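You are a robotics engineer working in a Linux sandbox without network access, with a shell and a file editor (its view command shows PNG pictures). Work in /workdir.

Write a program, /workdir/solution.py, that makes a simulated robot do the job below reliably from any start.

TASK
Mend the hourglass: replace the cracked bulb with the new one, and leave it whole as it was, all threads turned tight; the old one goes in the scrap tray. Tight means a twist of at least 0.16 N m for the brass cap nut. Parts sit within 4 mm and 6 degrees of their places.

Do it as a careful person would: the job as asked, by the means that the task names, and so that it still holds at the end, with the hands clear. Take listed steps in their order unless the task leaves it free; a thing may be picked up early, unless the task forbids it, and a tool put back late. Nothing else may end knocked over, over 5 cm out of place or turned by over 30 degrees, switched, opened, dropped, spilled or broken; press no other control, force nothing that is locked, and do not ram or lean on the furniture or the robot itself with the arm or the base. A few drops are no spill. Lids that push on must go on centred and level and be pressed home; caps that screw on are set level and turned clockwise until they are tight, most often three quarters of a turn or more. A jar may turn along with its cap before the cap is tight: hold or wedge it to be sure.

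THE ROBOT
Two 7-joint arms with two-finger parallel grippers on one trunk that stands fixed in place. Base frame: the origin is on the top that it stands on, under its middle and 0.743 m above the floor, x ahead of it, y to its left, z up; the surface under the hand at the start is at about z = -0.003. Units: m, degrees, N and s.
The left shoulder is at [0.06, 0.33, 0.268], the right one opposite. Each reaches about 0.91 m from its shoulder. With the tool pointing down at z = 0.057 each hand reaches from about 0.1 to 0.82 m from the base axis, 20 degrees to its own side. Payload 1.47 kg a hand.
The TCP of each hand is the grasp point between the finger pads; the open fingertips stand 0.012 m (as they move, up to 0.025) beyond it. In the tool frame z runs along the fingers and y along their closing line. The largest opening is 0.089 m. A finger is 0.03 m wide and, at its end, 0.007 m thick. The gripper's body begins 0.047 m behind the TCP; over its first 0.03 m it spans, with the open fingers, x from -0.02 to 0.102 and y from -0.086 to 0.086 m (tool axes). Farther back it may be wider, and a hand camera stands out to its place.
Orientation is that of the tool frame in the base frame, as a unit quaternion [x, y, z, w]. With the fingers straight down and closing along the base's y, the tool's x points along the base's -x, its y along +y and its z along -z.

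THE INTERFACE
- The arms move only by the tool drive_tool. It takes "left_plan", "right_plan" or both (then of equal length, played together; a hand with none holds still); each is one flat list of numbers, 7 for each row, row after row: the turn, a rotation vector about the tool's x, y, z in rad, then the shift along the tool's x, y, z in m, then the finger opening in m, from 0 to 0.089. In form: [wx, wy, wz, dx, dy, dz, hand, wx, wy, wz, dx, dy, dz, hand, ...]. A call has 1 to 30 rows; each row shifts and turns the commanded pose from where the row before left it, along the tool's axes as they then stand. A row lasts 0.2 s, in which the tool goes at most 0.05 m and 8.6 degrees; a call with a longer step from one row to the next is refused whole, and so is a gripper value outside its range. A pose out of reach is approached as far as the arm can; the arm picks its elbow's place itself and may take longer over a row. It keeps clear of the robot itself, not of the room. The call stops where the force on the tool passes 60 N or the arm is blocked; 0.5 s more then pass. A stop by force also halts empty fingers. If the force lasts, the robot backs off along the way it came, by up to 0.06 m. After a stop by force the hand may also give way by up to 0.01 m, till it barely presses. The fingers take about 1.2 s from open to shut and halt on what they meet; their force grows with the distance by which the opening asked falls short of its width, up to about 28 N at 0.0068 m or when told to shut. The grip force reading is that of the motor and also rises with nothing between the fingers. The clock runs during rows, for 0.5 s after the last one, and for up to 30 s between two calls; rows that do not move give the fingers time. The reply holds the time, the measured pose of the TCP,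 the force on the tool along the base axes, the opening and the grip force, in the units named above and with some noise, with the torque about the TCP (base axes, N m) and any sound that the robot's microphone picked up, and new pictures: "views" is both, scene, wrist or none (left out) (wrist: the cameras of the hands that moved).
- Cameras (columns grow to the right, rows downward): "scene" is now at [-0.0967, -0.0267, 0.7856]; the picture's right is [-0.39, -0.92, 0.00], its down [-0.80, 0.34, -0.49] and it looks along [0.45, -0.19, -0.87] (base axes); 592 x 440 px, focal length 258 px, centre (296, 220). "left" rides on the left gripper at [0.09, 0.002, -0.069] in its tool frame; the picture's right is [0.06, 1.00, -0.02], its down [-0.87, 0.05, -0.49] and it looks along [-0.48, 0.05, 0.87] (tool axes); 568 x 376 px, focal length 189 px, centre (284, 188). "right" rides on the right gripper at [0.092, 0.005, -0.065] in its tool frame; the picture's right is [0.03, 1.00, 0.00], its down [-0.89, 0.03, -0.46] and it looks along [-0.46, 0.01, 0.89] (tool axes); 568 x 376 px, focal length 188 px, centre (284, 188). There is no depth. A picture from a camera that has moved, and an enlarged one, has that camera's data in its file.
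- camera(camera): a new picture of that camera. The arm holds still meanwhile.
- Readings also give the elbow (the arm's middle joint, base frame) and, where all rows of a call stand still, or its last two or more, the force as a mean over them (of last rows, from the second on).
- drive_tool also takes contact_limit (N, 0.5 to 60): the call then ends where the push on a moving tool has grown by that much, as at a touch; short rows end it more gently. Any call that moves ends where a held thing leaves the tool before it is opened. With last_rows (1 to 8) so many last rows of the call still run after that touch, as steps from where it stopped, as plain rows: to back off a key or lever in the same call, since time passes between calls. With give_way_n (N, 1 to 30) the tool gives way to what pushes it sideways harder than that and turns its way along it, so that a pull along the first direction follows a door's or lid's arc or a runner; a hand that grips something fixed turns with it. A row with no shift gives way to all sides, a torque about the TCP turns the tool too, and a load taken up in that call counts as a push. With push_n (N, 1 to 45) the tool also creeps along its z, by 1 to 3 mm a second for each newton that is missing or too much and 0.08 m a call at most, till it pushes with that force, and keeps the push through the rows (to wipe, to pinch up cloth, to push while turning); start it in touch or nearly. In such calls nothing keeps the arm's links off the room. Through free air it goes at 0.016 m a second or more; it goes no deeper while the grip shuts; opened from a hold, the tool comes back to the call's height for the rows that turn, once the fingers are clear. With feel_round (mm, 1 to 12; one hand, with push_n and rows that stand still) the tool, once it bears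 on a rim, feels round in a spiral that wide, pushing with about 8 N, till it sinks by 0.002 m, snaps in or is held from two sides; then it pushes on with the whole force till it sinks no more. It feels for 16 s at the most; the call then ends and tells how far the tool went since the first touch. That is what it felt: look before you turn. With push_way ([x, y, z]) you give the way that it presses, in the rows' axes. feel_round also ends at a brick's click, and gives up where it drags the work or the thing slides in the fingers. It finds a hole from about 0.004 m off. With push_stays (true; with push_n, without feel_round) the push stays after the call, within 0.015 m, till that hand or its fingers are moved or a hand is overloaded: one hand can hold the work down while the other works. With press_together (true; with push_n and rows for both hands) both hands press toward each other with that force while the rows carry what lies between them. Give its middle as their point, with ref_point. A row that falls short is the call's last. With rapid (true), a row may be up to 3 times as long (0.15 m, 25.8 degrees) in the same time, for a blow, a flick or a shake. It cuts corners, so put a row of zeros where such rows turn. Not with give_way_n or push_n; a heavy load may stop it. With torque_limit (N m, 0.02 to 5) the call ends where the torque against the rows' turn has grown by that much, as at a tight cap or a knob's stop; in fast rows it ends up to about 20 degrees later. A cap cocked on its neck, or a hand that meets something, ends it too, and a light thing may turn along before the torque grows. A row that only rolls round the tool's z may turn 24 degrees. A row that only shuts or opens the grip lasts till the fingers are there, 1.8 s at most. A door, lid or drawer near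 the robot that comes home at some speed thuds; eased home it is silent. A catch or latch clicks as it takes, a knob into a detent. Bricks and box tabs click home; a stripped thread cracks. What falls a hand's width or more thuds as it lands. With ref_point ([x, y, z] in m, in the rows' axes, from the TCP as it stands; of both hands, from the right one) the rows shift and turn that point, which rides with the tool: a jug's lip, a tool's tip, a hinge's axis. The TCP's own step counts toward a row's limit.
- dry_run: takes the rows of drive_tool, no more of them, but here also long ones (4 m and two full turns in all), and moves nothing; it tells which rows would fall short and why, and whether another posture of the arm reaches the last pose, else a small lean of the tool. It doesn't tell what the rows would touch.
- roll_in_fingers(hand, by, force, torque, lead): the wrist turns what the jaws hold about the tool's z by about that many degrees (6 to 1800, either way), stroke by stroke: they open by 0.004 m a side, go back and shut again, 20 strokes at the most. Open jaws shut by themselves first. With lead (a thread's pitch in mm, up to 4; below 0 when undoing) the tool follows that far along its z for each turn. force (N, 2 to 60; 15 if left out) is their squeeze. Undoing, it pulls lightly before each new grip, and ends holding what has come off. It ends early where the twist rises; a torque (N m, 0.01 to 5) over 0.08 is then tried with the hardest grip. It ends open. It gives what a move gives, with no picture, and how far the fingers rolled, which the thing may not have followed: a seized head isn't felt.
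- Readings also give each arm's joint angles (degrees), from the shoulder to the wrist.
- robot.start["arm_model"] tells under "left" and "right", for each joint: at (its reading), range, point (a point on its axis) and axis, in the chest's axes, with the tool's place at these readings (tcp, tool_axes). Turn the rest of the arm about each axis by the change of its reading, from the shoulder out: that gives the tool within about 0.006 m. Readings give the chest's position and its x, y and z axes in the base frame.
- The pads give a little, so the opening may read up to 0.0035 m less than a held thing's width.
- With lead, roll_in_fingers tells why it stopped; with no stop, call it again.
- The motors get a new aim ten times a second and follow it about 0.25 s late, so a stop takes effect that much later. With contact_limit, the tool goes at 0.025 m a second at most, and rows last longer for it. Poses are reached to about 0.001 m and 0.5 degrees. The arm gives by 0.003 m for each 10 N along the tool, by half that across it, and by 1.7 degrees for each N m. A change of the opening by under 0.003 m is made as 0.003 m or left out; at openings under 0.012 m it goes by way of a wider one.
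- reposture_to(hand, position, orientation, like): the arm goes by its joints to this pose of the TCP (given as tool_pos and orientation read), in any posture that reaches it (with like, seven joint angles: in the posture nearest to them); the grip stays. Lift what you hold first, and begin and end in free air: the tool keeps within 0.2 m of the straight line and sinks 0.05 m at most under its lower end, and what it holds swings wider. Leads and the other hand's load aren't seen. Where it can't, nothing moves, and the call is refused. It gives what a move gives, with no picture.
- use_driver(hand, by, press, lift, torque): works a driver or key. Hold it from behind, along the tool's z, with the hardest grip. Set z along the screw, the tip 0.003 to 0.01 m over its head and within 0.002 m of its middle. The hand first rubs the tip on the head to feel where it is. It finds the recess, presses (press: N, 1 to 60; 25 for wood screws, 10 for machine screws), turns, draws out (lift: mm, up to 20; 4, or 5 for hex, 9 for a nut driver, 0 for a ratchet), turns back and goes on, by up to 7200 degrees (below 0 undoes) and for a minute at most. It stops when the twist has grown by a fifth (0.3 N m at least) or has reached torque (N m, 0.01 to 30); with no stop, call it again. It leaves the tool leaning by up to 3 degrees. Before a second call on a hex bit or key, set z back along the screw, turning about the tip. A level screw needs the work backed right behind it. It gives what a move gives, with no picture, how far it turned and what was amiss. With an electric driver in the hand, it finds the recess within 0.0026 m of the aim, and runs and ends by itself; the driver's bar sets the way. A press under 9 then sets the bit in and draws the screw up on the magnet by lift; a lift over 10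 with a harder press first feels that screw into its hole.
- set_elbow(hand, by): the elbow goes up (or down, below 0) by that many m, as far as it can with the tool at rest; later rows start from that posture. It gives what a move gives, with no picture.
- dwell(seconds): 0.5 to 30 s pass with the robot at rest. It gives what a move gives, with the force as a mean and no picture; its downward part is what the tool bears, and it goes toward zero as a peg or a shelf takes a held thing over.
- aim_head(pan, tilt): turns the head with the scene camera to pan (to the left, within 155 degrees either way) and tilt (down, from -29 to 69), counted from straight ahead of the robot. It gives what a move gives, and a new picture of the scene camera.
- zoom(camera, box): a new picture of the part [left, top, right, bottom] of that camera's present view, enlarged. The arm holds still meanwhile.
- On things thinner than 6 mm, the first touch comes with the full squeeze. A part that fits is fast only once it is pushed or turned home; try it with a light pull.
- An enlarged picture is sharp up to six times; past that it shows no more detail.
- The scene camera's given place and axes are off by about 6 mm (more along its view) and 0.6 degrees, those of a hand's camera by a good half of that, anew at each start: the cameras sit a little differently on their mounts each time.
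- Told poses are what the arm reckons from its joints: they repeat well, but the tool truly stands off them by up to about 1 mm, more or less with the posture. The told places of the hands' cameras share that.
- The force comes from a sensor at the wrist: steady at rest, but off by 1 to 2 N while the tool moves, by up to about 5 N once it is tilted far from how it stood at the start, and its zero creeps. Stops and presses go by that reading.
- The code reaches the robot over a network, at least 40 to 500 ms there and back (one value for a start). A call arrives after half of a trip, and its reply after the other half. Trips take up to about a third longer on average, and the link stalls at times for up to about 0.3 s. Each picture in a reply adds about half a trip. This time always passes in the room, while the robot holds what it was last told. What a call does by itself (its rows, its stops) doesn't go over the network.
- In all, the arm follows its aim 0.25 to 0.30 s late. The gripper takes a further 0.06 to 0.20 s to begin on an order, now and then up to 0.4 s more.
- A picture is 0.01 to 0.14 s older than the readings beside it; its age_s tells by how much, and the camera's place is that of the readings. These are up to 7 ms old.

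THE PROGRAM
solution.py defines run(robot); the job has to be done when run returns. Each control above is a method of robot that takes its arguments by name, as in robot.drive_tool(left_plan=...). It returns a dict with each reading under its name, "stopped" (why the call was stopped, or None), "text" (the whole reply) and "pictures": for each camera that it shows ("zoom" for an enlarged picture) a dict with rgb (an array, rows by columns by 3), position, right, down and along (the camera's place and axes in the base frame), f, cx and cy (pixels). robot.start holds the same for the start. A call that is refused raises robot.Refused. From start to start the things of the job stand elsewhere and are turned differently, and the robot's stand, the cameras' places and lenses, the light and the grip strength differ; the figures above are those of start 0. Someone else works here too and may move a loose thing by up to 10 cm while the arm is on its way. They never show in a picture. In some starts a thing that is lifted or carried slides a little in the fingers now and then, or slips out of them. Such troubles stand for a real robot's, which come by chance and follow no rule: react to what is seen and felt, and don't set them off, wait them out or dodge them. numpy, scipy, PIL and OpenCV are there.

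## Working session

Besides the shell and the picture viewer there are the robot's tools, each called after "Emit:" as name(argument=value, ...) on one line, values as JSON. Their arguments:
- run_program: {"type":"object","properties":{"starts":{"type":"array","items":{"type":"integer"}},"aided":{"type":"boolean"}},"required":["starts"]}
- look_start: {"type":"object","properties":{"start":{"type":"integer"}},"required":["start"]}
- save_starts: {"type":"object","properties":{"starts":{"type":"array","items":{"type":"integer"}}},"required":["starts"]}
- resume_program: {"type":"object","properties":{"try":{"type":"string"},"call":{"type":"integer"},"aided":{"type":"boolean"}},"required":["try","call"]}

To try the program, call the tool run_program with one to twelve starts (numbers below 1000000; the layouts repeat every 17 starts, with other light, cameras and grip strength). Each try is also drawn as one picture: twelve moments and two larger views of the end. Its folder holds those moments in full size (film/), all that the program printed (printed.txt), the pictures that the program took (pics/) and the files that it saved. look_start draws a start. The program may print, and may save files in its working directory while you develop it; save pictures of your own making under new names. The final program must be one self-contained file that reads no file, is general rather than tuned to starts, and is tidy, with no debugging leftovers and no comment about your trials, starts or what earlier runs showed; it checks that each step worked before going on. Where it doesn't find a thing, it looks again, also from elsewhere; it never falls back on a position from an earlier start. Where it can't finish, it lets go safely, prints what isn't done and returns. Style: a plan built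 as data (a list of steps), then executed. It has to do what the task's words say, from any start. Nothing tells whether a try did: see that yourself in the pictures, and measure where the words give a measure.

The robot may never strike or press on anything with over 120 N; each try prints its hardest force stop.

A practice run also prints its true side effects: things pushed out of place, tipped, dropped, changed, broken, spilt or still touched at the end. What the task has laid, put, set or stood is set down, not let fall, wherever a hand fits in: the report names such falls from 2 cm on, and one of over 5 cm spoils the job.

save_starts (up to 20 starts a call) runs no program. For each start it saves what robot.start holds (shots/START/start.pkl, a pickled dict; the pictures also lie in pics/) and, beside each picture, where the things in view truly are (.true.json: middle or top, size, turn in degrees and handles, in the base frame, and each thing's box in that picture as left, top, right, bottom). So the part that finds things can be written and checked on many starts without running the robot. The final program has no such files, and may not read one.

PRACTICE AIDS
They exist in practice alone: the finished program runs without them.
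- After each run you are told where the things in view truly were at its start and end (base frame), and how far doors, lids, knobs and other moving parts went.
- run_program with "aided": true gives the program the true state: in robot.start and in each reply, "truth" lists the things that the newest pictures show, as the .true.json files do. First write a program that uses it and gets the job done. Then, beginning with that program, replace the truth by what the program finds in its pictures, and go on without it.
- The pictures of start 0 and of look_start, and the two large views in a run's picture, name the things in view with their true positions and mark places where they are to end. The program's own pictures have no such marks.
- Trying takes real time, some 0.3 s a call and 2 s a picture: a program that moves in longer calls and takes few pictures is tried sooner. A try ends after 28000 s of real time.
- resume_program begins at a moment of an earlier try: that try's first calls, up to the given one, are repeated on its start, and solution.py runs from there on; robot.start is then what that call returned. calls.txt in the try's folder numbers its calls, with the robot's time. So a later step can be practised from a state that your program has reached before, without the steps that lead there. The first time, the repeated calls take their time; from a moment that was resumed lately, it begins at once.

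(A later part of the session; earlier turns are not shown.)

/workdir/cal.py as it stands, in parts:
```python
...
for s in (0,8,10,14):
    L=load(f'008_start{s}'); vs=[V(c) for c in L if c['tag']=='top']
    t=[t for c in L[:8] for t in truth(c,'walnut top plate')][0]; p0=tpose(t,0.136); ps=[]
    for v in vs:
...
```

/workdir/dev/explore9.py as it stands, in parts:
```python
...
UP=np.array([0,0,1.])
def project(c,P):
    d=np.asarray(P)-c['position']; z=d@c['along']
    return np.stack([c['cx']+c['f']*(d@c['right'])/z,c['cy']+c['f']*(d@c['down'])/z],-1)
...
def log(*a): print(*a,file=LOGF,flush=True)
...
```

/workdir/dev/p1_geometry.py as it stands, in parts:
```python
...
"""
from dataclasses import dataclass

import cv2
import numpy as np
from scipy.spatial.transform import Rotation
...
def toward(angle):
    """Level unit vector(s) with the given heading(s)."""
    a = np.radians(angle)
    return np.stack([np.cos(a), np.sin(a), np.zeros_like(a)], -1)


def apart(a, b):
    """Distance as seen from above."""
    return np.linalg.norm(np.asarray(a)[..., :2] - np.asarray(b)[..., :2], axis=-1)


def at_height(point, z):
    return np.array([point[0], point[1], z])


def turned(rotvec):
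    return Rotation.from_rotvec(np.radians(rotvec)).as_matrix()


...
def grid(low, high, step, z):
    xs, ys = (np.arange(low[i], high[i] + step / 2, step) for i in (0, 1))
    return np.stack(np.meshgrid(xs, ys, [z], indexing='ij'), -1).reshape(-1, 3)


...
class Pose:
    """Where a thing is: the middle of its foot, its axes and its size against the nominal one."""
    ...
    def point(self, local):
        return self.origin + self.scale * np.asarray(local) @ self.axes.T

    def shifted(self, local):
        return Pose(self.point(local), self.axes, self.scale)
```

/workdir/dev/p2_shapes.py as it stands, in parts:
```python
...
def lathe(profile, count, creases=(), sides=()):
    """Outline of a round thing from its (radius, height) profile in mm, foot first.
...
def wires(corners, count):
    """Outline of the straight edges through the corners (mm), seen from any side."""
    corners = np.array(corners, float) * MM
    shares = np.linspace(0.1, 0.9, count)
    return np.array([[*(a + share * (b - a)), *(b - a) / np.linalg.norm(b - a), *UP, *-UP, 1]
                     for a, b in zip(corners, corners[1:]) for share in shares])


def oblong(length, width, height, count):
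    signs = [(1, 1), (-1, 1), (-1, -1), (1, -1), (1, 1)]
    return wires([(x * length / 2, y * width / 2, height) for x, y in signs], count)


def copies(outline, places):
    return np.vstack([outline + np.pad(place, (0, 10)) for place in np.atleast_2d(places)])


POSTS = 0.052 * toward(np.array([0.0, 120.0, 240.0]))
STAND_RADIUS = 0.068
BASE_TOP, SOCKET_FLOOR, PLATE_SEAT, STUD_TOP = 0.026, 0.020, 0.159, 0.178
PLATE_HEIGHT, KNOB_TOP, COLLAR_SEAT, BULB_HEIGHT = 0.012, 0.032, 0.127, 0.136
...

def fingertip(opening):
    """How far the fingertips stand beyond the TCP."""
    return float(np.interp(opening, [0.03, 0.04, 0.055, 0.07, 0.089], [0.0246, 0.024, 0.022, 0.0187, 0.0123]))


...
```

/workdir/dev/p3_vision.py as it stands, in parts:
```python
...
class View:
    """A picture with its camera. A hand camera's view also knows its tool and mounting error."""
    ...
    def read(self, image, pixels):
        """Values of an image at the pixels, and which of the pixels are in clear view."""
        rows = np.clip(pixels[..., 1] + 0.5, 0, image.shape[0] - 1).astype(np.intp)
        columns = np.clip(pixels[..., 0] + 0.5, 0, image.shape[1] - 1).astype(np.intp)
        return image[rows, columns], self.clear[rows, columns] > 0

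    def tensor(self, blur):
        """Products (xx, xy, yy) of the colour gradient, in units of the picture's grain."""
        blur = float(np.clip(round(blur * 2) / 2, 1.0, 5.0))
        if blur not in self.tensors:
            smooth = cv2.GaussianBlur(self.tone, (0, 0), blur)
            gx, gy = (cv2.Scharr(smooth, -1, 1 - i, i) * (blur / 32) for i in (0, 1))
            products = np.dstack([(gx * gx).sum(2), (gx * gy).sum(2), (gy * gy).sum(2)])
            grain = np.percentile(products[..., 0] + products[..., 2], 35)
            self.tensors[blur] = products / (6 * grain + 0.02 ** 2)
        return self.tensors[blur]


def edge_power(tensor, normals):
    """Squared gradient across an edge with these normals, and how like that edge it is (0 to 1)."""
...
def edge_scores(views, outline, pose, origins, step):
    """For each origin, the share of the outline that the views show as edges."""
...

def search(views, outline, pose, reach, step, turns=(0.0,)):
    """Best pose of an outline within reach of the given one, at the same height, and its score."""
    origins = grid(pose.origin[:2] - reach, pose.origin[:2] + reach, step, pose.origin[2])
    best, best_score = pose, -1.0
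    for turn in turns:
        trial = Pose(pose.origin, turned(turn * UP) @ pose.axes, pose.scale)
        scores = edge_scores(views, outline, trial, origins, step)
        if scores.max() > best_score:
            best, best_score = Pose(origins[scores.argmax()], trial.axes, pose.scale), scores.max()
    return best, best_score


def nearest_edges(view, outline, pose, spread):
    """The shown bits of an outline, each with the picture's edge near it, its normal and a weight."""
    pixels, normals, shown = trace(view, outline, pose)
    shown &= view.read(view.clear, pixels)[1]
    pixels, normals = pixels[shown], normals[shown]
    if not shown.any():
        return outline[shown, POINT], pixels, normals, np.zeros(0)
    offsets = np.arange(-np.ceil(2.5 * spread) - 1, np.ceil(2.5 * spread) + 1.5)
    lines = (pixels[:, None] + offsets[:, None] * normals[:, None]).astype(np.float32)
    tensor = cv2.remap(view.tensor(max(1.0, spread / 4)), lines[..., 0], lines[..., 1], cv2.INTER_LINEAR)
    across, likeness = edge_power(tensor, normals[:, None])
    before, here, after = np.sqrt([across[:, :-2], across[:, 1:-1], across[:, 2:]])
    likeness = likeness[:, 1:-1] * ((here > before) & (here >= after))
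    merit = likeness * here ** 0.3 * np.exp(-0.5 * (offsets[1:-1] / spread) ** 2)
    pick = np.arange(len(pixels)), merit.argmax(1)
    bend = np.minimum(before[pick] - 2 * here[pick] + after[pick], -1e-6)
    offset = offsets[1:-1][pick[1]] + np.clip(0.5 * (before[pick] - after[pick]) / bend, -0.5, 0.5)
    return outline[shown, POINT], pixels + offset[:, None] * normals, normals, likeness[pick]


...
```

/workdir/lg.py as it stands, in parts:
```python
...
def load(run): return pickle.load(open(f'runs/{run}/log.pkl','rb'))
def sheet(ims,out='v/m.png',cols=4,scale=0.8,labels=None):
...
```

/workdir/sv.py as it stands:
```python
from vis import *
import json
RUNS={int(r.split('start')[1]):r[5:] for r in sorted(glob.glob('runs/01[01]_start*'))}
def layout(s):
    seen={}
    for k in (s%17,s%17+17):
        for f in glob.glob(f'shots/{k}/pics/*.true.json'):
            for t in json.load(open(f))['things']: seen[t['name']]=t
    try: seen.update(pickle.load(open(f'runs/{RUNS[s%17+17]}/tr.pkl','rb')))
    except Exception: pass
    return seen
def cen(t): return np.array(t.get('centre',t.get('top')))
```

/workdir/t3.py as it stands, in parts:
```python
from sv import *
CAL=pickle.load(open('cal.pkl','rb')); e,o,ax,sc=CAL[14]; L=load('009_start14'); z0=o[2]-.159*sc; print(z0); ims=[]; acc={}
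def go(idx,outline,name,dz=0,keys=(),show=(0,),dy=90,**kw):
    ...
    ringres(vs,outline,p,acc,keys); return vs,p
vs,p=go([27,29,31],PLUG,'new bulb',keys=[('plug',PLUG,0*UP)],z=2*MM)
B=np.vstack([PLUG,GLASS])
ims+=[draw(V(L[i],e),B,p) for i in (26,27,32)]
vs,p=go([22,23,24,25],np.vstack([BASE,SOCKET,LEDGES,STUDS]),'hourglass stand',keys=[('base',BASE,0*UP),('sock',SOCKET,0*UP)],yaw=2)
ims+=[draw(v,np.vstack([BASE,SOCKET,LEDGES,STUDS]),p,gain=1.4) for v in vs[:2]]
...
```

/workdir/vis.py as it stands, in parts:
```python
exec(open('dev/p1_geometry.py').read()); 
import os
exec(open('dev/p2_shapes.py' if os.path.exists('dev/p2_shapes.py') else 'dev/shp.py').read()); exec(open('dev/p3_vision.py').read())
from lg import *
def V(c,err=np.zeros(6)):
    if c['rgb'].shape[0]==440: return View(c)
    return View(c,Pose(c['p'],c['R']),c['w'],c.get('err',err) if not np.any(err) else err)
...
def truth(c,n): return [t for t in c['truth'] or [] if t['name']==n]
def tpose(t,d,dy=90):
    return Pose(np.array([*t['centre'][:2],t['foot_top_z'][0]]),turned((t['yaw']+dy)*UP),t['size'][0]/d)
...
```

View /workdir/v/m.png

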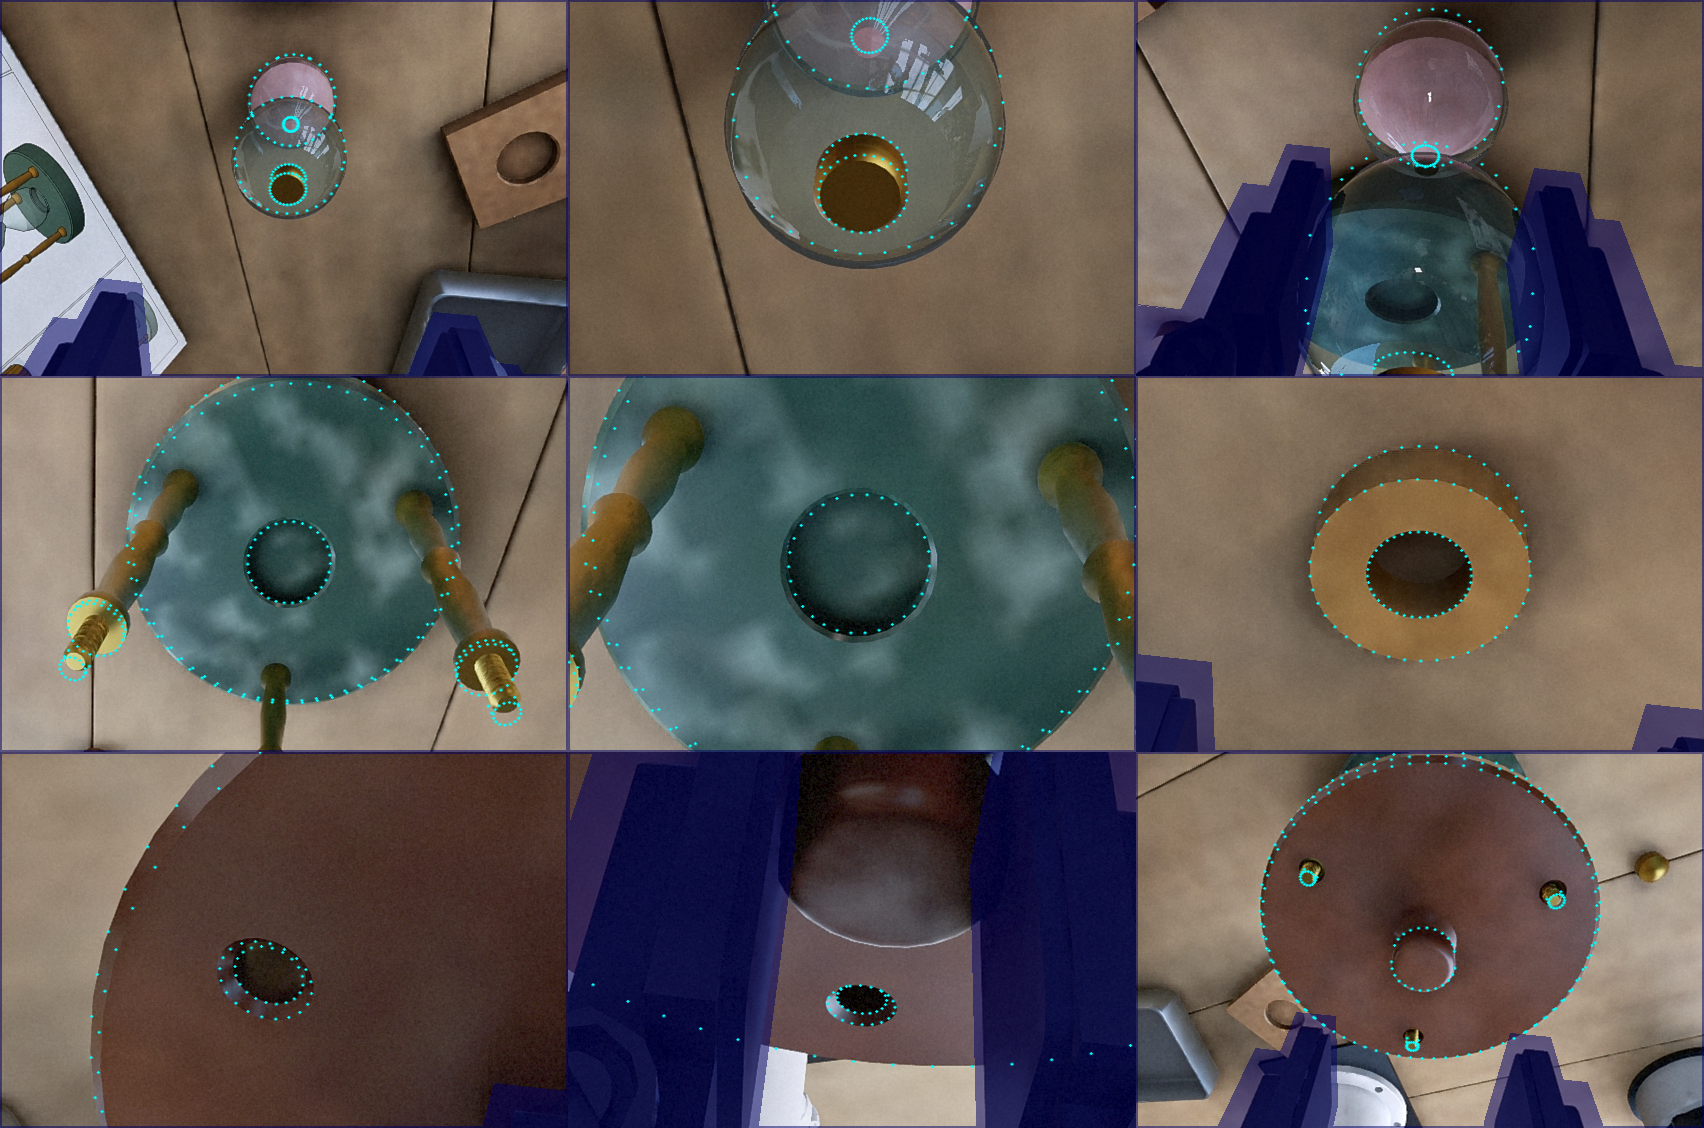

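```bash
cd /workdir && cat > t4.py <<'EOF'
from sv import *
CAL=pickle.load(open('cal.pkl','rb')); e,o,ax,sc=CAL[14]; L=load('009_start14')
# (r,z) edge maps: mean edge likeness of a ring, for finding ring features
def ringmap(vps,rs,zs,cen=(0*UP,)):
    M=np.zeros((len(zs),len(rs))); N=M.copy(); a=np.arange(0,360,6.)
    for v,p in vps:
      for c in cen:
        P=c+rs[None,:,None,None]*MM*toward(a)+zs[:,None,None,None]*MM*UP
        px=v.project(p.point(P)); t=v.project(p.point(P+1e-4*toward(a+90)))-px; t/=np.linalg.norm(t,axis=-1,keepdims=True)
        val,ok=v.read(v.tensor(1),px); ac,lk=edge_power(val,t[...,::-1]*[1,-1]); M+=(lk*np.minimum(ac,100)**.25*ok).sum(2); N+=ok.sum(2)
    return M/np.maximum(N,1)
def peaks(name,M,rs,zs,n=6):
    from scipy.ndimage import maximum_filter
    i,j=np.nonzero(M==maximum_filter(M,5)); k=np.argsort(-M[i,j])[:n]; print(name,[(round(rs[j[a]],1),round(zs[i[a]],1),round(M[i[a],j[a]],2)) for a in k])
z0=-.005
vs=[V(L[i],e) for i in (27,29,31)]; t=truth(L[27],'new bulb')[0]; print(t); p=tpose(t,1); p.scale=sc; p,_=fit(vs,PLUG,p,z=2*MM); p.origin[2]=z0
rs,zs=np.arange(4,12,.1),np.arange(120,140,.2); peaks('plug',ringmap([(v,p) for v in vs],rs,zs),rs,zs)
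vs=[V(L[i],e) for i in (26,27,28,29,30,31,32)]
rs,zs=np.arange(1,30,.2),np.arange(-2,138,.2); M=ringmap([(v,p) for v in vs],rs,zs); peaks('glass',M,rs,zs,14)
ims=[np.clip(M[::-1]/M.max()*300,0,255).astype(np.uint8)]
vs=[V(L[i],e) for i in (22,23,24,25)]; t=truth(L[22],'hourglass stand')[0]; p=tpose(t,1); p.scale=sc; p,_=fit(vs,BASE,p); p.origin[2]=z0
rs,zs=np.arange(10,72,.2),np.arange(-2,32,.2); M=ringmap([(v,p) for v in vs],rs,zs); peaks('base',M,rs,zs,10); ims.append(np.clip(M[::-1]/M.max()*300,0,255).astype(np.uint8))
vps=[];vq=[]
for s in (0,8,10,14):
    e,o,ax,sc=CAL[s]; L=load(f'008_start{s}'); vs=[V(c,e) for c in L if c['tag']=='studs']
    t=[t for c in L if c['tag']=='studs' for t in truth(c,'walnut top plate')][0]; p=tpose(t,1); p.scale=sc
    p,q=fit(vs,np.vstack([RIM,KNOB,HOLES]),p,yaw=2,z=.5*MM); print(s,q,p.origin,p.yaw,t['yaw']); vq+=[(v,p.shifted(-.159*UP)) for v in vs]
    vps+=[(V(c,e),p.shifted(-.159*UP)) for c in L if c['tag']=='ring']
rs,zs=np.arange(1,10,.1),np.arange(150,182,.2)
for n,x in (('post',vps),('stud',vq)):
    M=ringmap(x,rs,zs,POSTS); peaks(n,M,rs,zs); ims.append(np.clip(M[::-1]/M.max()*300,0,255).astype(np.uint8))
rs,zs=np.arange(1,12,.2),np.arange(20,182,.25); M=ringmap(vps,rs,zs,POSTS);ims.append(np.clip(M[::-1]/M.max()*400,0,255).astype(np.uint8))
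sheet(ims,cols=5,scale=1)
EOF
python3 t4.py | sed 's/np.float64//g'
```

```text
{'name': 'new bulb', 'centre': [0.336, 0.278, 0.059], 'size': [0.049, 0.047, 0.128], 'yaw': -79.0, 'tilt': 0, 'foot_top_z': [-0.005, 0.123]}
plug [((6.8), (134.2), (1.66)), ((8.4), (131.2), (1.41)), ((7.9), (132.4), (1.4)), ((8.0), (126.8), (1.29)), ((7.4), (133.2), (1.26)), ((9.3), (129.6), (1.21))]
glass [((6.8), (134.2), (1.85)), ((24.4), (33.0), (1.7)), ((8.0), (132.0), (1.57)), ((8.4), (131.0), (1.56)), ((8.8), (128.8), (1.46)), ((8.2), (127.2), (1.32)), ((3.4), (66.0), (1.13)), ((26.6), (27.4), (1.08)), ((23.6), (119.6), (0.98)), ((25.6), (36.2), (0.98)), ((25.6), (36.8), (0.98)), ((26.2), (111.2), (0.96)), ((24.4), (117.6), (0.89)), ((24.8), (114.2), (0.87))]
base [((17.4), (28.0), (1.62)), ((17.6), (26.4), (1.59)), ((68.2), (24.6), (1.21)), ((67.6), (26.4), (1.18)), ((18.6), (28.8), (1.17)), ((18.8), (26.4), (1.15)), ((18.8), (27.2), (1.14)), ((65.8), (29.2), (0.87)), ((70.2), (20.4), (0.81)), ((71.0), (18.6), (0.77))]
0 0.5916706108568972 [ 0.3103277  -0.40705509  0.15960393] -18.898322741469485 -109.0
8 0.6401950974020806 [ 0.15820625 -0.04272207  0.14478969] -30.33502765421193 -120.0
10 0.6238804283319117 [ 0.32142917 -0.13837243  0.16483963] 24.436990112544517 -66.0
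14 0.582912932958847 [0.31303148 0.16401171 0.14569718] 36.98664163557905 -53.0
post [((6.9), (159.0), (1.62)), ((1.8), (177.4), (1.16)), ((3.0), (175.4), (0.94)), ((3.1), (159.8), (0.89)), ((3.1), (163.8), (0.6)), ((3.3), (163.0), (0.6))]
stud [((5.0), (171.2), (1.93)), ((3.5), (170.6), (1.07)), ((1.9), (177.4), (1.01)), ((3.3), (175.0), (0.83)), ((1.0), (175.0), (0.48)), ((1.1), (174.4), (0.47))]
```

View /workdir/v/m.png

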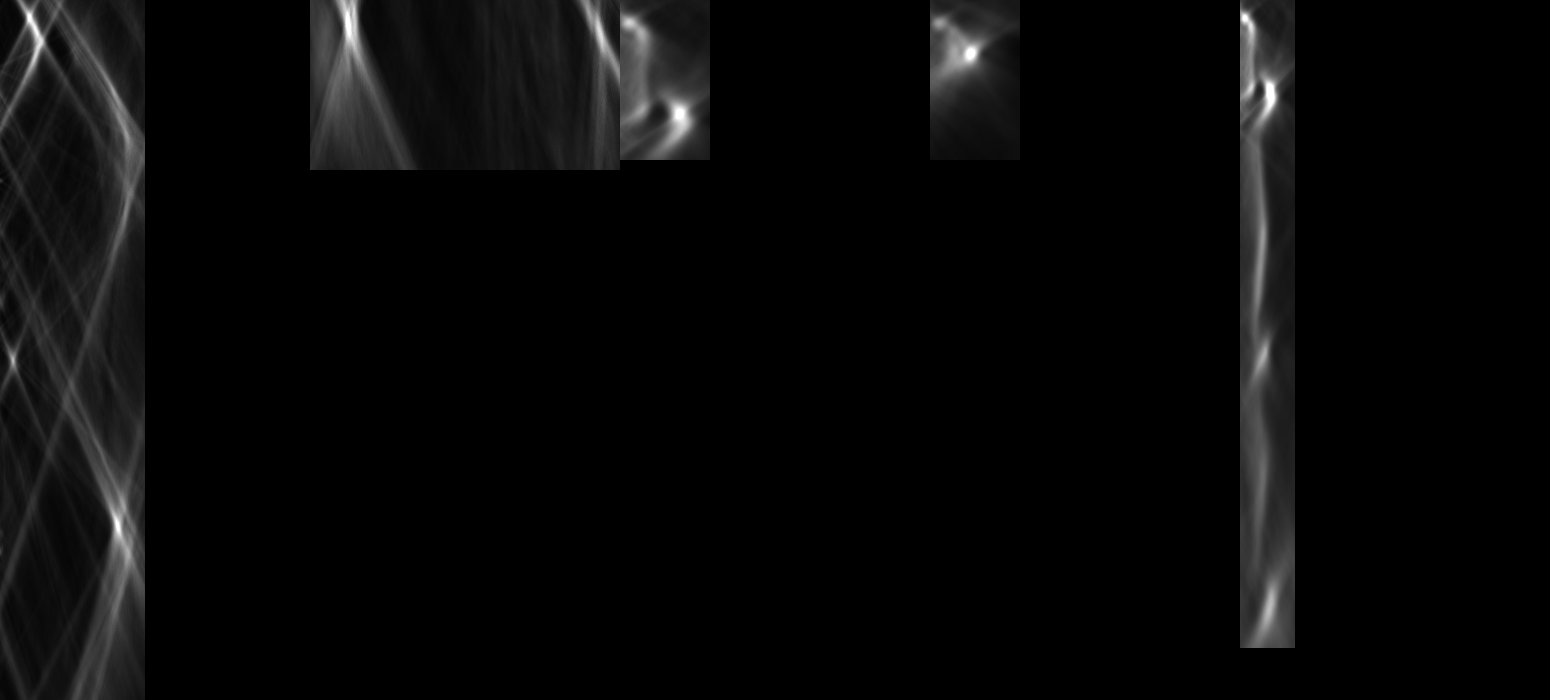

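```bash
cd /workdir && python3 - <<'EOF'
s=open('dev/p2_shapes.py').read()
i=s.index('BASE_TOP,'); j=s.index('def fingertip')
s=s[:i]+'''BASE_TOP, SOCKET_FLOOR, PLATE_SEAT, STUD_TOP = 0.027, 0.021, 0.159, 0.1775
PLATE_HEIGHT, KNOB_TOP, COLLAR_SEAT = 0.012, 0.032, 0.1265

NUT = lathe([(0, 0), (9.8, 0), (9.8, 10.3), (6, 14.5), (3, 16), (0, 16.5)], 40, creases=[2], sides=[1.3, 1.7])
COLLAR = lathe([(9, 0), (18, 0), (18, 11), (8.7, 11), (8.7, 0)], 40, creases=[2, 3])
PLUG = lathe([(0, 126.5), (8, 126.5), (8, 132.5), (6.8, 134.3), (0, 134.3)], 30, creases=[3])
GLASS = lathe([(0, 0), (15, 0), (23.6, 9), (26.2, 19), (25.5, 31), (20, 45), (4, 65), (20, 86), (25.5, 100),
               (26.2, 111), (23.6, 119.6), (15, 126.5)], 30, sides=[2.5, 3.5, 8.5])
SAND = lathe([(24.4, 20), (24.4, 33), (0, 33)], 30, creases=[1])
RIM = lathe([(0, 0), (68, 0), (68, 10), (66.3, 12), (0, 12)], 72, creases=[2, 3])
KNOB = lathe([(8, 18), (12, 22), (12, 29), (9.5, 32), (0, 32)], 24)
HOLES = copies(lathe([(9, 12), (4.9, 12), (3.6, 11), (3.6, 0)], 20, creases=[1, 2]), POSTS)
BASE = lathe([(0, 0), (68, 0), (68, 25), (66, 27)], 60, creases=[2])
SOCKET = lathe([(30, 26.5), (17.5, 26.5), (17.5, 21)], 30, creases=[1])
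STUDS = copies(lathe([(3, 171), (3, 175.5), (1.85, 177.4), (0, 177.4)], 16, creases=[2], sides=[0.5]), POSTS)
LEDGES = copies(lathe([(4, 155), (6.9, 157), (6.9, 159), (0, 159)], 24, creases=[2]), POSTS)
PILLARS = copies(lathe([(5.3, 40), (5.3, 140)], 16, sides=[0.1, 0.2, 0.3, 0.7, 0.8, 0.9]), POSTS)


'''+s[j:]
open('dev/p2_shapes.py','w').write(s)
EOF
cat > t5.py <<'EOF'
from sv import *
R={}
for s in sorted(RUNS):
    if s==21: continue
    L=load(RUNS[s]); T=layout(s)
    for c in [c for c in L if c['tag'] in('s0','s0scene')]:
        v=V(c); r,g,b=np.log(cv2.medianBlur(v.rgb,5).astype(np.float32)+4).transpose(2,0,1)
        f=np.dstack([b-r,(r+b)/2-g,(r+g+b)/3]); G=grid((.15,-.3),(.42,.5),.01,-.005)
        val,ok=v.read(f,v.project(G)); f-=np.median(val[ok],0)
        def add(n,P):
            val,ok=v.read(f,v.project(np.atleast_2d(P)))
            if ok.all(): R.setdefault(n,[]).append(np.median(val,0))
        ring=toward(np.arange(0,360,45.))
        add('cork',cen(T['cork rest'])+.008*UP+.028*ring) if 'cork rest' in T else 0
        add('tray',cen(T['scrap'])+.03*UP+.035*ring); add('sand',at_height(cen(T['new bulb']),.015)+.008*ring); add('glass',at_height(cen(T['new bulb']),.1)+.015*ring)
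        add('base',at_height(cen(T['hourglass stand']),.01)+.055*ring); add('plate',at_height(cen(T['hourglass stand']),.165)+.03*ring)
        if 'aloe plant' in T: add('pot',at_height(cen(T['aloe plant']),.03)+.02*ring)
        far=np.ones(len(G),bool)
        for n,r in (('cork rest',.08),('scrap',.15),('new bulb',.12),('hourglass stand',.22),('leaflet',.27)):
            if n in T: far&=apart(G,cen(T[n]))>r
        val,ok=v.read(f,v.project(G[far])); R.setdefault('wood',[]).extend(val[ok])
for n,a in R.items(): print(n,len(a)); print(np.percentile(a,[2,10,25,50,75,90,98],axis=0).T.round(2))
EOF
python3 t5.py
```

```text
cork 45
[[-0.55 -0.49 -0.39 -0.3  -0.24 -0.14 -0.05]
 [-0.15 -0.12 -0.09 -0.05  0.05  0.13  0.17]
 [-0.3  -0.06  0.    0.08  0.14  0.23  0.31]]
tray 38
[[ 0.54  0.59  0.7   0.77  0.86  0.92  0.97]
 [-0.03 -0.02  0.    0.03  0.14  0.19  0.25]
 [-0.51 -0.47 -0.37 -0.26 -0.09  0.08  0.29]]
sand 45
[[-0.31  0.14  0.24  0.33  0.44  0.55  0.64]
 [ 0.    0.04  0.08  0.13  0.24  0.31  0.37]
 [-0.68 -0.01  0.17  0.28  0.45  0.55  0.67]]
glass 45
[[ 0.13  0.2   0.26  0.35  0.45  0.56  0.63]
 [-0.13 -0.1  -0.08 -0.04  0.04  0.1   0.13]
 [-0.42 -0.24 -0.13 -0.02  0.1   0.26  0.35]]
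base 48
[[-0.02  0.24  0.47  0.74  0.92  1.03  1.07]
 [-0.33 -0.27 -0.21 -0.15 -0.04  0.03  0.11]
 [-1.16 -0.97 -0.87 -0.74 -0.51 -0.25 -0.13]]
wood 20455
[[-0.11 -0.06 -0.03  0.01  0.05  0.13  0.63]
 [-0.04 -0.02 -0.01 -0.    0.01  0.02  0.13]
 [-0.25 -0.11 -0.03  0.06  0.18  0.29  0.93]]
plate 40
[[-1.11 -0.74 -0.55 -0.42 -0.01  0.57  0.72]
 [-0.05 -0.01  0.06  0.12  0.18  0.26  0.3 ]
 [-1.57 -1.28 -1.13 -0.98 -0.71 -0.03  0.05]]
pot 8
[[ 0.9   1.    1.1   1.28  1.33  1.48  1.68]
 [-0.48 -0.43 -0.4  -0.34 -0.28 -0.19 -0.09]
 [-0.79 -0.77 -0.75 -0.72 -0.56 -0.51 -0.47]]
```

```bash
cd /workdir && python3 - <<'EOF'
s=open('dev/p3_vision.py').read()
s=s.replace('''    def tensor(self, blur):''','''    @cached_property
    def tint(self):
        """How much cooler, rosier and lighter than the table's wood each pixel is."""
        red, green, blue = np.log(cv2.medianBlur(self.rgb, 5) + 4.0).transpose(2, 0, 1)
        tint = np.dstack([blue - red, (red + blue) / 2 - green, (red + green + blue) / 3])
        wood, clear = self.read(tint, self.project(grid((0.15, -0.3), (0.42, 0.5), 0.01, 0.0)))
        return tint - np.median(wood[clear] if clear.any() else wood, axis=0)

    def shows(self, colour, points):
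        """Which of the points have a tint within these bounds, and which are in clear view."""
        tint, clear = self.read(self.tint, self.project(points))
        return ((tint > colour[0]) & (tint < colour[1])).all(-1) & clear, clear

    def tensor(self, blur):''')
i=s.index('def search('); j=s.index('def nearest_edges')
s=s[:i]+'''def colour_shares(views, colour, points):
    """For each row of points, the share of them that the views show in that colour."""
    matching, clear = np.sum([view.shows(colour, points) for view in views], axis=(0, -1))
    return matching / np.maximum(clear, 0.5 * len(views) * points.shape[-2])


def around(point, reach, step):
    return grid(point[:2] - reach, point[:2] + reach, step, point[2])


def search(views, outline, pose, origins, step, turns=(0.0,), sizes=(1.0,), colour=None, probes=None):
    """The pose, at one of the origins, in which an outline matches best, and how well.

    With a colour, the thing must also show it at its probe points.
    """
    best, best_score = pose, 0.0
    for turn, size in product(turns, sizes):
        trial = Pose(pose.origin, turned(turn * UP) @ pose.axes, size * pose.scale)
        shares = np.ones(len(origins))
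        if colour:
            shares = colour_shares(views, colour, trial.point(probes) + (origins - pose.origin)[:, None])
        likely = np.argsort(-shares)[:150 if colour else None]
        scores = shares[likely] * edge_scores(views, outline, trial, origins[likely], step)
        if scores.max() > best_score:
            best, best_score = Pose(origins[likely[scores.argmax()]], trial.axes, trial.scale), scores.max()
    return best, best_score


'''+s[j:]
open('dev/p3_vision.py','w').write(s)
s=open('dev/p1_geometry.py').read()
s=s.replace("from dataclasses import dataclass\n","from dataclasses import dataclass\nfrom functools import cached_property\nfrom itertools import product\n")
open('dev/p1_geometry.py','w').write(s)
EOF
cat > t6.py <<'EOF'
from sv import *
import time
def ring(r,z,n=8): return r*toward(np.arange(n)*360/n)+z*UP
K={'hourglass stand':(np.vstack([BASE,copies(RIM,.159*UP)]),((.25,-.5,-1.6),(1.5,.1,0)),ring(.055,.02,12),(0,),(.94,1,1.06),(.1,-.6),(.48,.6)),
'new bulb':(np.vstack([GLASS,PLUG,SAND]),((.08,.04,-.3),(.8,.5,.7)),ring(.014,.02,6),(0,),(.96,1.04),(.08,-.6),(.5,.6)),
'scrap':(oblong(175,117,32,8),((.4,-.1,-.8),(1.3,.35,.35)),grid((-.07,-.04),(.07,.04),.04,.025)+[.01,0,0]*np.array(0),range(0,180,6),(.95,1.05),(.12,-.6),(.45,.65)),
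'cork rest':(oblong(80,80,16,6),((-.8,-.25,-.4),(-.1,.25,.4)),ring(.03,.016),range(0,90,10),(1,),(.1,-.6),(.5,.6)),
'leaflet':(wires([(0,-205,260),(-95,-205,0),(-95,205,0),(0,205,260),(0,-205,260)],14),((.2,-.1,0.1),(1,.35,1.5)),np.array([(-.095*(1-f),y,.26*f) for f in (.1,.35,.6,.85) for y in np.linspace(-.18,.18,6)]),range(-32,33,4),(.95,1.05),(.45,-.5),(.7,.5)),
'aloe plant':(lathe([(0,0),(40,0),(48,90),(0,90)],24,creases=[2],sides=[1.3,1.7]),((.7,-.7,-1.3),(2,0,0)),np.vstack([ring(.025,.02),ring(.03,.06)]),(0,),(1,),(.4,-.8),(.75,.8))}
sets=[(s,[c for c in load(RUNS[s]) if c['tag'] in('s0','s0scene')]) for s in sorted(RUNS)]+[(s,[c for c in load(f'008_start{s}') if c['tag'].startswith('survey')]) for s in (0,1,8,9,10,14)]
for s,cs in sets:
    vs=[V(c) for c in cs]; T=layout(s); out=[]
    for n,(o,col,pr,tu,sz,lo,hi) in K.items():
        if len(sys.argv)>1 and n[:3] not in sys.argv: continue
        t0=time.time(); st=.012 if n=='leaflet' else .007
        p,sc=search(vs,o,Pose(0*UP,np.eye(3)),grid(lo,hi,st,-.006),st,tu,sz,col,pr)
        out.append('%s %.2f %3s %.1fs'%(n[:4],sc,'%.0f'%(1e3*apart(p.origin,cen(T[n]))) if n in T else '?',time.time()-t0))
    print('%2d'%s,' | '.join(out))
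EOF
python3 t6.py
```

```text
17 hour 0.39   4 0.2s | new  0.26   3 0.1s | scra 0.61   9 2.0s | cork 0.56   5 0.2s | leaf 0.56   3 0.5s | aloe 0.21   ? 0.1s
18 hour 0.28   7 0.2s | new  0.27   6 0.1s | scra 0.69   2 1.9s | cork 0.51   8 0.2s | leaf 0.49  10 0.6s | aloe 0.22  12 0.0s
19 hour 0.27   6 0.2s | new  0.35   5 0.1s | scra 0.62   5 2.1s | cork 0.48   2 0.2s | leaf 0.42  14 0.6s | aloe 0.19  28 0.1s
20 hour 0.17 552 0.2s | new  0.21  15 0.1s | scra 0.57  13 2.0s | cork 0.33   8 0.2s | leaf 0.43  24 0.6s | aloe 0.21  33 0.1s
21 hour 0.23  14 0.2s | new  0.18   2 0.1s | scra 0.55  20 2.1s | cork 0.29   ? 0.2s | leaf 0.44   ? 0.6s | aloe 0.17   ? 0.1s
22 hour 0.32   1 0.2s | new  0.26   6 0.1s | scra 0.49   2 2.1s | cork 0.42   6 0.2s | leaf 0.39  20 0.6s | aloe 0.24   ? 0.1s
23 hour 0.33  11 0.2s | new  0.32   6 0.1s | scra 0.76   9 2.1s | cork 0.44   4 0.2s | leaf 0.43  41 0.6s | aloe 0.21   ? 0.1s
24 hour 0.32   8 0.2s | new  0.32   2 0.1s | scra 0.38   6 2.2s | cork 0.24   7 0.2s | leaf 0.45  14 0.6s | aloe 0.21  29 0.1s
25 hour 0.22   3 0.2s | new  0.22   9 0.1s | scra 0.45   5 2.2s | cork 0.30 239 0.2s | leaf 0.52  11 0.6s | aloe 0.27  20 0.1s
26 hour 0.28   4 0.2s | new  0.37   3 0.1s | scra 0.62   4 2.1s | cork 0.51   6 0.2s | leaf 0.45   9 0.6s | aloe 0.20  11 0.1s
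27 hour 0.20   4 0.2s | new  0.17 552 0.1s | scra 0.53   4 2.0s | cork 0.37  14 0.2s | leaf 0.50  13 0.6s | aloe 0.11   ? 0.1s
28 hour 0.28   5 0.2s | new  0.42   8 0.1s | scra 0.53   8 2.2s | cork 0.54   6 0.2s | leaf 0.54  14 0.6s | aloe 0.18   ? 0.1s
29 hour 0.35   6 0.2s | new  0.14 514 0.1s | scra 0.58   5 2.0s | cork 0.43  11 0.2s | leaf 0.60  10 0.6s | aloe 0.21   ? 0.1s
30 hour 0.28   0 0.2s | new  0.16  11 0.1s | scra 0.65   7 2.0s | cork 0.52   3 0.2s | leaf 0.55  37 0.6s | aloe 0.22   ? 0.1s
31 hour 0.31   9 0.2s | new  0.20   5 0.1s | scra 0.32   8 2.2s | cork 0.25   ? 0.2s | leaf 0.40   2 0.6s | aloe 0.14   ? 0.1s
32 hour 0.25   7 0.2s | new  0.18   9 0.1s | scra 0.64   9 2.3s | cork 0.48   7 0.2s | leaf 0.41   6 0.7s | aloe 0.16  15 0.1s
33 hour 0.30   3 0.2s | new  0.16   9 0.1s | scra 0.54   2 2.2s | cork 0.39   7 0.2s | leaf 0.50   7 0.6s | aloe 0.25  14 0.1s
 0 hour 0.35   7 0.2s | new  0.15 273 0.1s | scra 0.58   3 2.2s | cork 0.51   2 0.2s | leaf 0.53   3 0.7s | aloe 0.23   ? 0.1s
 1 hour 0.29   7 0.2s | new  0.31   6 0.1s | scra 0.45  12 2.2s | cork 0.44   2 0.2s | leaf 0.54   9 0.6s | aloe 0.40  12 0.1s
 8 hour 0.22  16 0.3s | new  0.18 534 0.1s | scra 0.32   9 2.3s | cork 0.29  18 0.2s | leaf 0.42   8 0.6s | aloe 0.19  14 0.1s
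 9 hour 0.32   4 0.2s | new  0.37   3 0.1s | scra 0.61   4 2.2s | cork 0.42   2 0.2s | leaf 0.42   9 0.6s | aloe 0.19  10 0.1s
10 hour 0.32   4 0.2s | new  0.33   3 0.1s | scra 0.64   9 2.0s | cork 0.56   7 0.2s | leaf 0.45  39 0.7s | aloe 0.09   ? 0.1s
14 hour 0.31   4 0.2s | new  0.24   5 0.1s | scra 0.30  11 2.2s | cork 0.33   ? 0.2s | leaf 0.55   2 0.5s | aloe 0.19   ? 0.1s
```

```bash
cd /workdir && python3 - <<'EOF'
s=open('dev/p3_vision.py').read()
i=s.index('def search('); j=s.index('def nearest_edges')
s=s[:i]+'''def search(views, outline, pose, origins, step, turns=(0.0,), sizes=(1.0,), colours=()):
    """The pose, at one of the origins, in which an outline matches best, and how well.

    Colours are pairs of a colour and the points of the thing that should show it.
    """
    best, best_score = pose, 0.0
    for turn, size in product(turns, sizes) if len(origins) else ():
        trial = Pose(pose.origin, turned(turn * UP) @ pose.axes, size * pose.scale)
        shares = np.ones(len(origins))
        for colour, points in colours:
            shares *= colour_shares(views, colour, trial.point(points) + (origins - pose.origin)[:, None])
        likely = np.argsort(-shares)[:150 if colours else None]
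        scores = shares[likely] * edge_scores(views, outline, trial, origins[likely], step)
        if scores.max() > best_score:
            best, best_score = Pose(origins[likely[scores.argmax()]], trial.axes, trial.scale), scores.max()
    return best, best_score


'''+s[j:]
open('dev/p3_vision.py','w').write(s)
EOF
cat > t6.py <<'EOF'
from sv import *
import time
def ring(r,z,n=8): return r*toward(np.arange(n)*360/n)+z*UP
WOOD=((-.2,-.06,-.9),(.16,.06,.6))
K={
'leaflet':(wires([(0,-205,260),(-95,-205,0),(-95,205,0),(0,205,260),(0,-205,260)],14),[(((.2,-.1,0.1),(1,.35,1.5)),np.array([(-.095*(1-f),y,.26*f) for f in (.1,.35,.6,.85) for y in np.linspace(-.18,.18,6)]))],range(-32,33,4),(.95,1.05),(.45,-.5),(.7,.5),.1),
'scrap':(oblong(175,117,32,8),[(((.4,-.1,-.8),(1.3,.35,.35)),grid((-.06,-.035),(.06,.035),.06,.025)+[0,.005,0])],range(0,180,8),(.95,1.05),(.12,-.6),(.45,.65),.07),
'hourglass stand':(np.vstack([BASE,copies(RIM,.159*UP)]),[(((.25,-.5,-1.6),(1.5,.1,0)),ring(.055,.02,12))],(0,),(.94,1,1.06),(.1,-.6),(.48,.6),.068),
'new bulb':(np.vstack([GLASS,PLUG,SAND]),[(((.08,.04,-.3),(.8,.5,.7)),ring(.014,.02,6)),(WOOD,ring(.06,0))],(0,),(.96,1.04),(.08,-.6),(.5,.6),.026),
'cork rest':(oblong(80,80,16,6),[(((-.8,-.25,-.4),(-.1,.25,.4)),ring(.03,.016))],range(0,90,10),(.95,1.05),(.1,-.6),(.5,.6),.04),
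}
tags=sys.argv[1].split(',')
sets=[(s,[c for c in load(RUNS[s]) if c['tag'] in tags]) for s in sorted(RUNS)]+[(s,[c for c in load(f'008_start{s}') if c['tag'].startswith('survey')]) for s in (0,1,8,9,10,14) if len(tags)==2]
for s,cs in sets:
    vs=[View(c) if 'scene' in c['tag'] else V(c) for c in cs]; T=layout(s); out=[]; taken=[(.06,.33,.07),(.06,-.33,.07),(0,0,.06)]
    for n,(o,col,tu,sz,lo,hi,r) in K.items():
        t0=time.time(); st=.012 if n in('leaflet','scrap') else .006; G=grid(lo,hi,st,-.006); A=np.array(taken); G=G[(apart(G[:,None],A)>A[:,2]+r-.01).all(1)]
        p,sc=search(vs,o,Pose(0*UP,np.eye(3)),G,st,tu,sz,col); taken.append((*p.origin[:2],r))
        _,s2=search(vs,o,Pose(0*UP,np.eye(3)),G[apart(G,p.origin)>2*r],st,tu,sz,col)
        out.append('%s %.2f/%.2f %3s'%(n[:4],sc,s2,'%.0f'%(1e3*apart(p.origin,cen(T[n]))) if n in T else '?'))
    print('%2d'%s,' | '.join(out))
EOF
python3 t6.py s0,s0scene > /tmp/a & python3 t6.py s0,s0scene,s1 > /tmp/b; wait; cat /tmp/a /tmp/b
```

```text
17 leaf 0.56/0.15   3 | scra 0.63/0.09  10 | hour 0.39/0.05   1 | new  0.21/0.02   2 | cork 0.58/0.13   2
18 leaf 0.49/0.17  10 | scra 0.81/0.12   1 | hour 0.31/0.10   2 | new  0.19/0.10   2 | cork 0.51/0.14   6
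19 leaf 0.42/0.09  14 | scra 0.70/0.07   5 | hour 0.27/0.04   7 | new  0.26/0.03   3 | cork 0.45/0.16   1
20 leaf 0.43/0.13  24 | scra 0.61/0.12   5 | hour 0.22/0.10  17 | new  0.13/0.02  16 | cork 0.35/0.04   9
21 leaf 0.44/0.13   ? | scra 0.51/0.23  19 | hour 0.24/0.05  19 | new  0.14/0.05   6 | cork 0.32/0.17   ?
22 leaf 0.39/0.10  20 | scra 0.64/0.09   3 | hour 0.33/0.04   3 | new  0.21/0.02   8 | cork 0.41/0.06   5
23 leaf 0.43/0.13  41 | scra 0.71/0.10  11 | hour 0.30/0.10   7 | new  0.20/0.04   6 | cork 0.42/0.17   3
24 leaf 0.45/0.13  14 | scra 0.44/0.14  15 | hour 0.35/0.09   4 | new  0.32/0.09   2 | cork 0.24/0.17   4
25 leaf 0.52/0.16  11 | scra 0.45/0.22  16 | hour 0.24/0.07   5 | new  0.19/0.06   5 | cork 0.29/0.25 238
26 leaf 0.45/0.11   9 | scra 0.65/0.09  11 | hour 0.32/0.02   5 | new  0.28/0.05   3 | cork 0.56/0.14   3
27 leaf 0.50/0.15  13 | scra 0.54/0.16  11 | hour 0.21/0.03   5 | new  0.18/0.04   4 | cork 0.38/0.27   2
28 leaf 0.54/0.14  14 | scra 0.60/0.09   2 | hour 0.28/0.03   5 | new  0.25/0.08   3 | cork 0.49/0.25   6
29 leaf 0.60/0.14  10 | scra 0.60/0.15   6 | hour 0.34/0.02   5 | new  0.22/0.04   5 | cork 0.45/0.20   6
30 leaf 0.55/0.15  37 | scra 0.67/0.07  10 | hour 0.29/0.04   4 | new  0.13/0.04  10 | cork 0.55/0.06   5
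31 leaf 0.40/0.08   2 | scra 0.43/0.07   7 | hour 0.32/0.05   6 | new  0.12/0.04   3 | cork 0.27/0.18   ?
32 leaf 0.41/0.13   6 | scra 0.64/0.07   4 | hour 0.31/0.08   5 | new  0.11/0.04  11 | cork 0.50/0.19   2
33 leaf 0.50/0.13   7 | scra 0.57/0.07   8 | hour 0.31/0.04   3 | new  0.13/0.02  10 | cork 0.46/0.02   4
 0 leaf 0.53/0.17   3 | scra 0.60/0.13   6 | hour 0.35/0.05   5 | new  0.18/0.04   2 | cork 0.49/0.16   2
 1 leaf 0.54/0.14   9 | scra 0.58/0.10   1 | hour 0.13/0.35 821 | new  0.23/0.06   6 | cork 0.49/0.10   1
 8 leaf 0.42/0.18   8 | scra 0.38/0.12  27 | hour 0.22/0.03   9 | new  0.16/0.07  17 | cork 0.31/0.27   4
 9 leaf 0.42/0.09   9 | scra 0.78/0.10   1 | hour 0.32/0.07   5 | new  0.32/0.02   3 | cork 0.53/0.14   3
10 leaf 0.45/0.17  39 | scra 0.63/0.08  11 | hour 0.33/0.06   5 | new  0.26/0.02   4 | cork 0.57/0.18   6
14 leaf 0.55/0.14   2 | scra 0.33/0.12  31 | hour 0.29/0.05   6 | new  0.13/0.04   4 | cork 0.34/0.28   ?
17 leaf 0.53/0.12   3 | scra 0.62/0.07   6 | hour 0.35/0.07   1 | new  0.19/0.02   2 | cork 0.62/0.12   2
18 leaf 0.48/0.13   9 | scra 0.79/0.13   1 | hour 0.30/0.13   2 | new  0.24/0.09   2 | cork 0.51/0.14   8
19 leaf 0.37/0.08  14 | scra 0.68/0.07   5 | hour 0.21/0.04   8 | new  0.30/0.02   3 | cork 0.48/0.12   1
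20 leaf 0.37/0.10  10 | scra 0.57/0.08   5 | hour 0.16/0.09   6 | new  0.12/0.02  10 | cork 0.35/0.04   9
21 leaf 0.39/0.11   ? | scra 0.50/0.21  19 | hour 0.20/0.05   1 | new  0.21/0.04   4 | cork 0.41/0.18   ?
22 leaf 0.30/0.07  20 | scra 0.67/0.10   3 | hour 0.34/0.05   3 | new  0.18/0.02   4 | cork 0.45/0.05   4
23 leaf 0.39/0.14  41 | scra 0.68/0.09  11 | hour 0.28/0.08   7 | new  0.21/0.03   4 | cork 0.47/0.14   3
24 leaf 0.45/0.15  14 | scra 0.50/0.09   8 | hour 0.27/0.09   4 | new  0.31/0.08   2 | cork 0.30/0.18   4
25 leaf 0.49/0.12  11 | scra 0.45/0.22   6 | hour 0.20/0.08   1 | new  0.22/0.05   5 | cork 0.29/0.21 205
26 leaf 0.44/0.10   4 | scra 0.65/0.11   1 | hour 0.29/0.02   5 | new  0.28/0.04   3 | cork 0.57/0.07   3
27 leaf 0.45/0.17   9 | scra 0.52/0.14   8 | hour 0.19/0.02   5 | new  0.22/0.05   6 | cork 0.50/0.23   4
28 leaf 0.46/0.12   5 | scra 0.57/0.07   2 | hour 0.18/0.03   5 | new  0.27/0.06   3 | cork 0.52/0.17   6
29 leaf 0.46/0.11  10 | scra 0.62/0.13   6 | hour 0.29/0.02   5 | new  0.25/0.05   5 | cork 0.45/0.21   6
30 leaf 0.49/0.14   3 | scra 0.63/0.07  11 | hour 0.26/0.05   4 | new  0.15/0.03   5 | cork 0.50/0.04   5
31 leaf 0.34/0.07   2 | scra 0.47/0.05   7 | hour 0.28/0.04   6 | new  0.07/0.02   3 | cork 0.37/0.09   ?
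32 leaf 0.41/0.12   6 | scra 0.61/0.08   4 | hour 0.24/0.07   5 | new  0.14/0.04   1 | cork 0.52/0.08   2
33 leaf 0.44/0.10   5 | scra 0.59/0.08   8 | hour 0.30/0.04   3 | new  0.14/0.02   6 | cork 0.42/0.02   4
```

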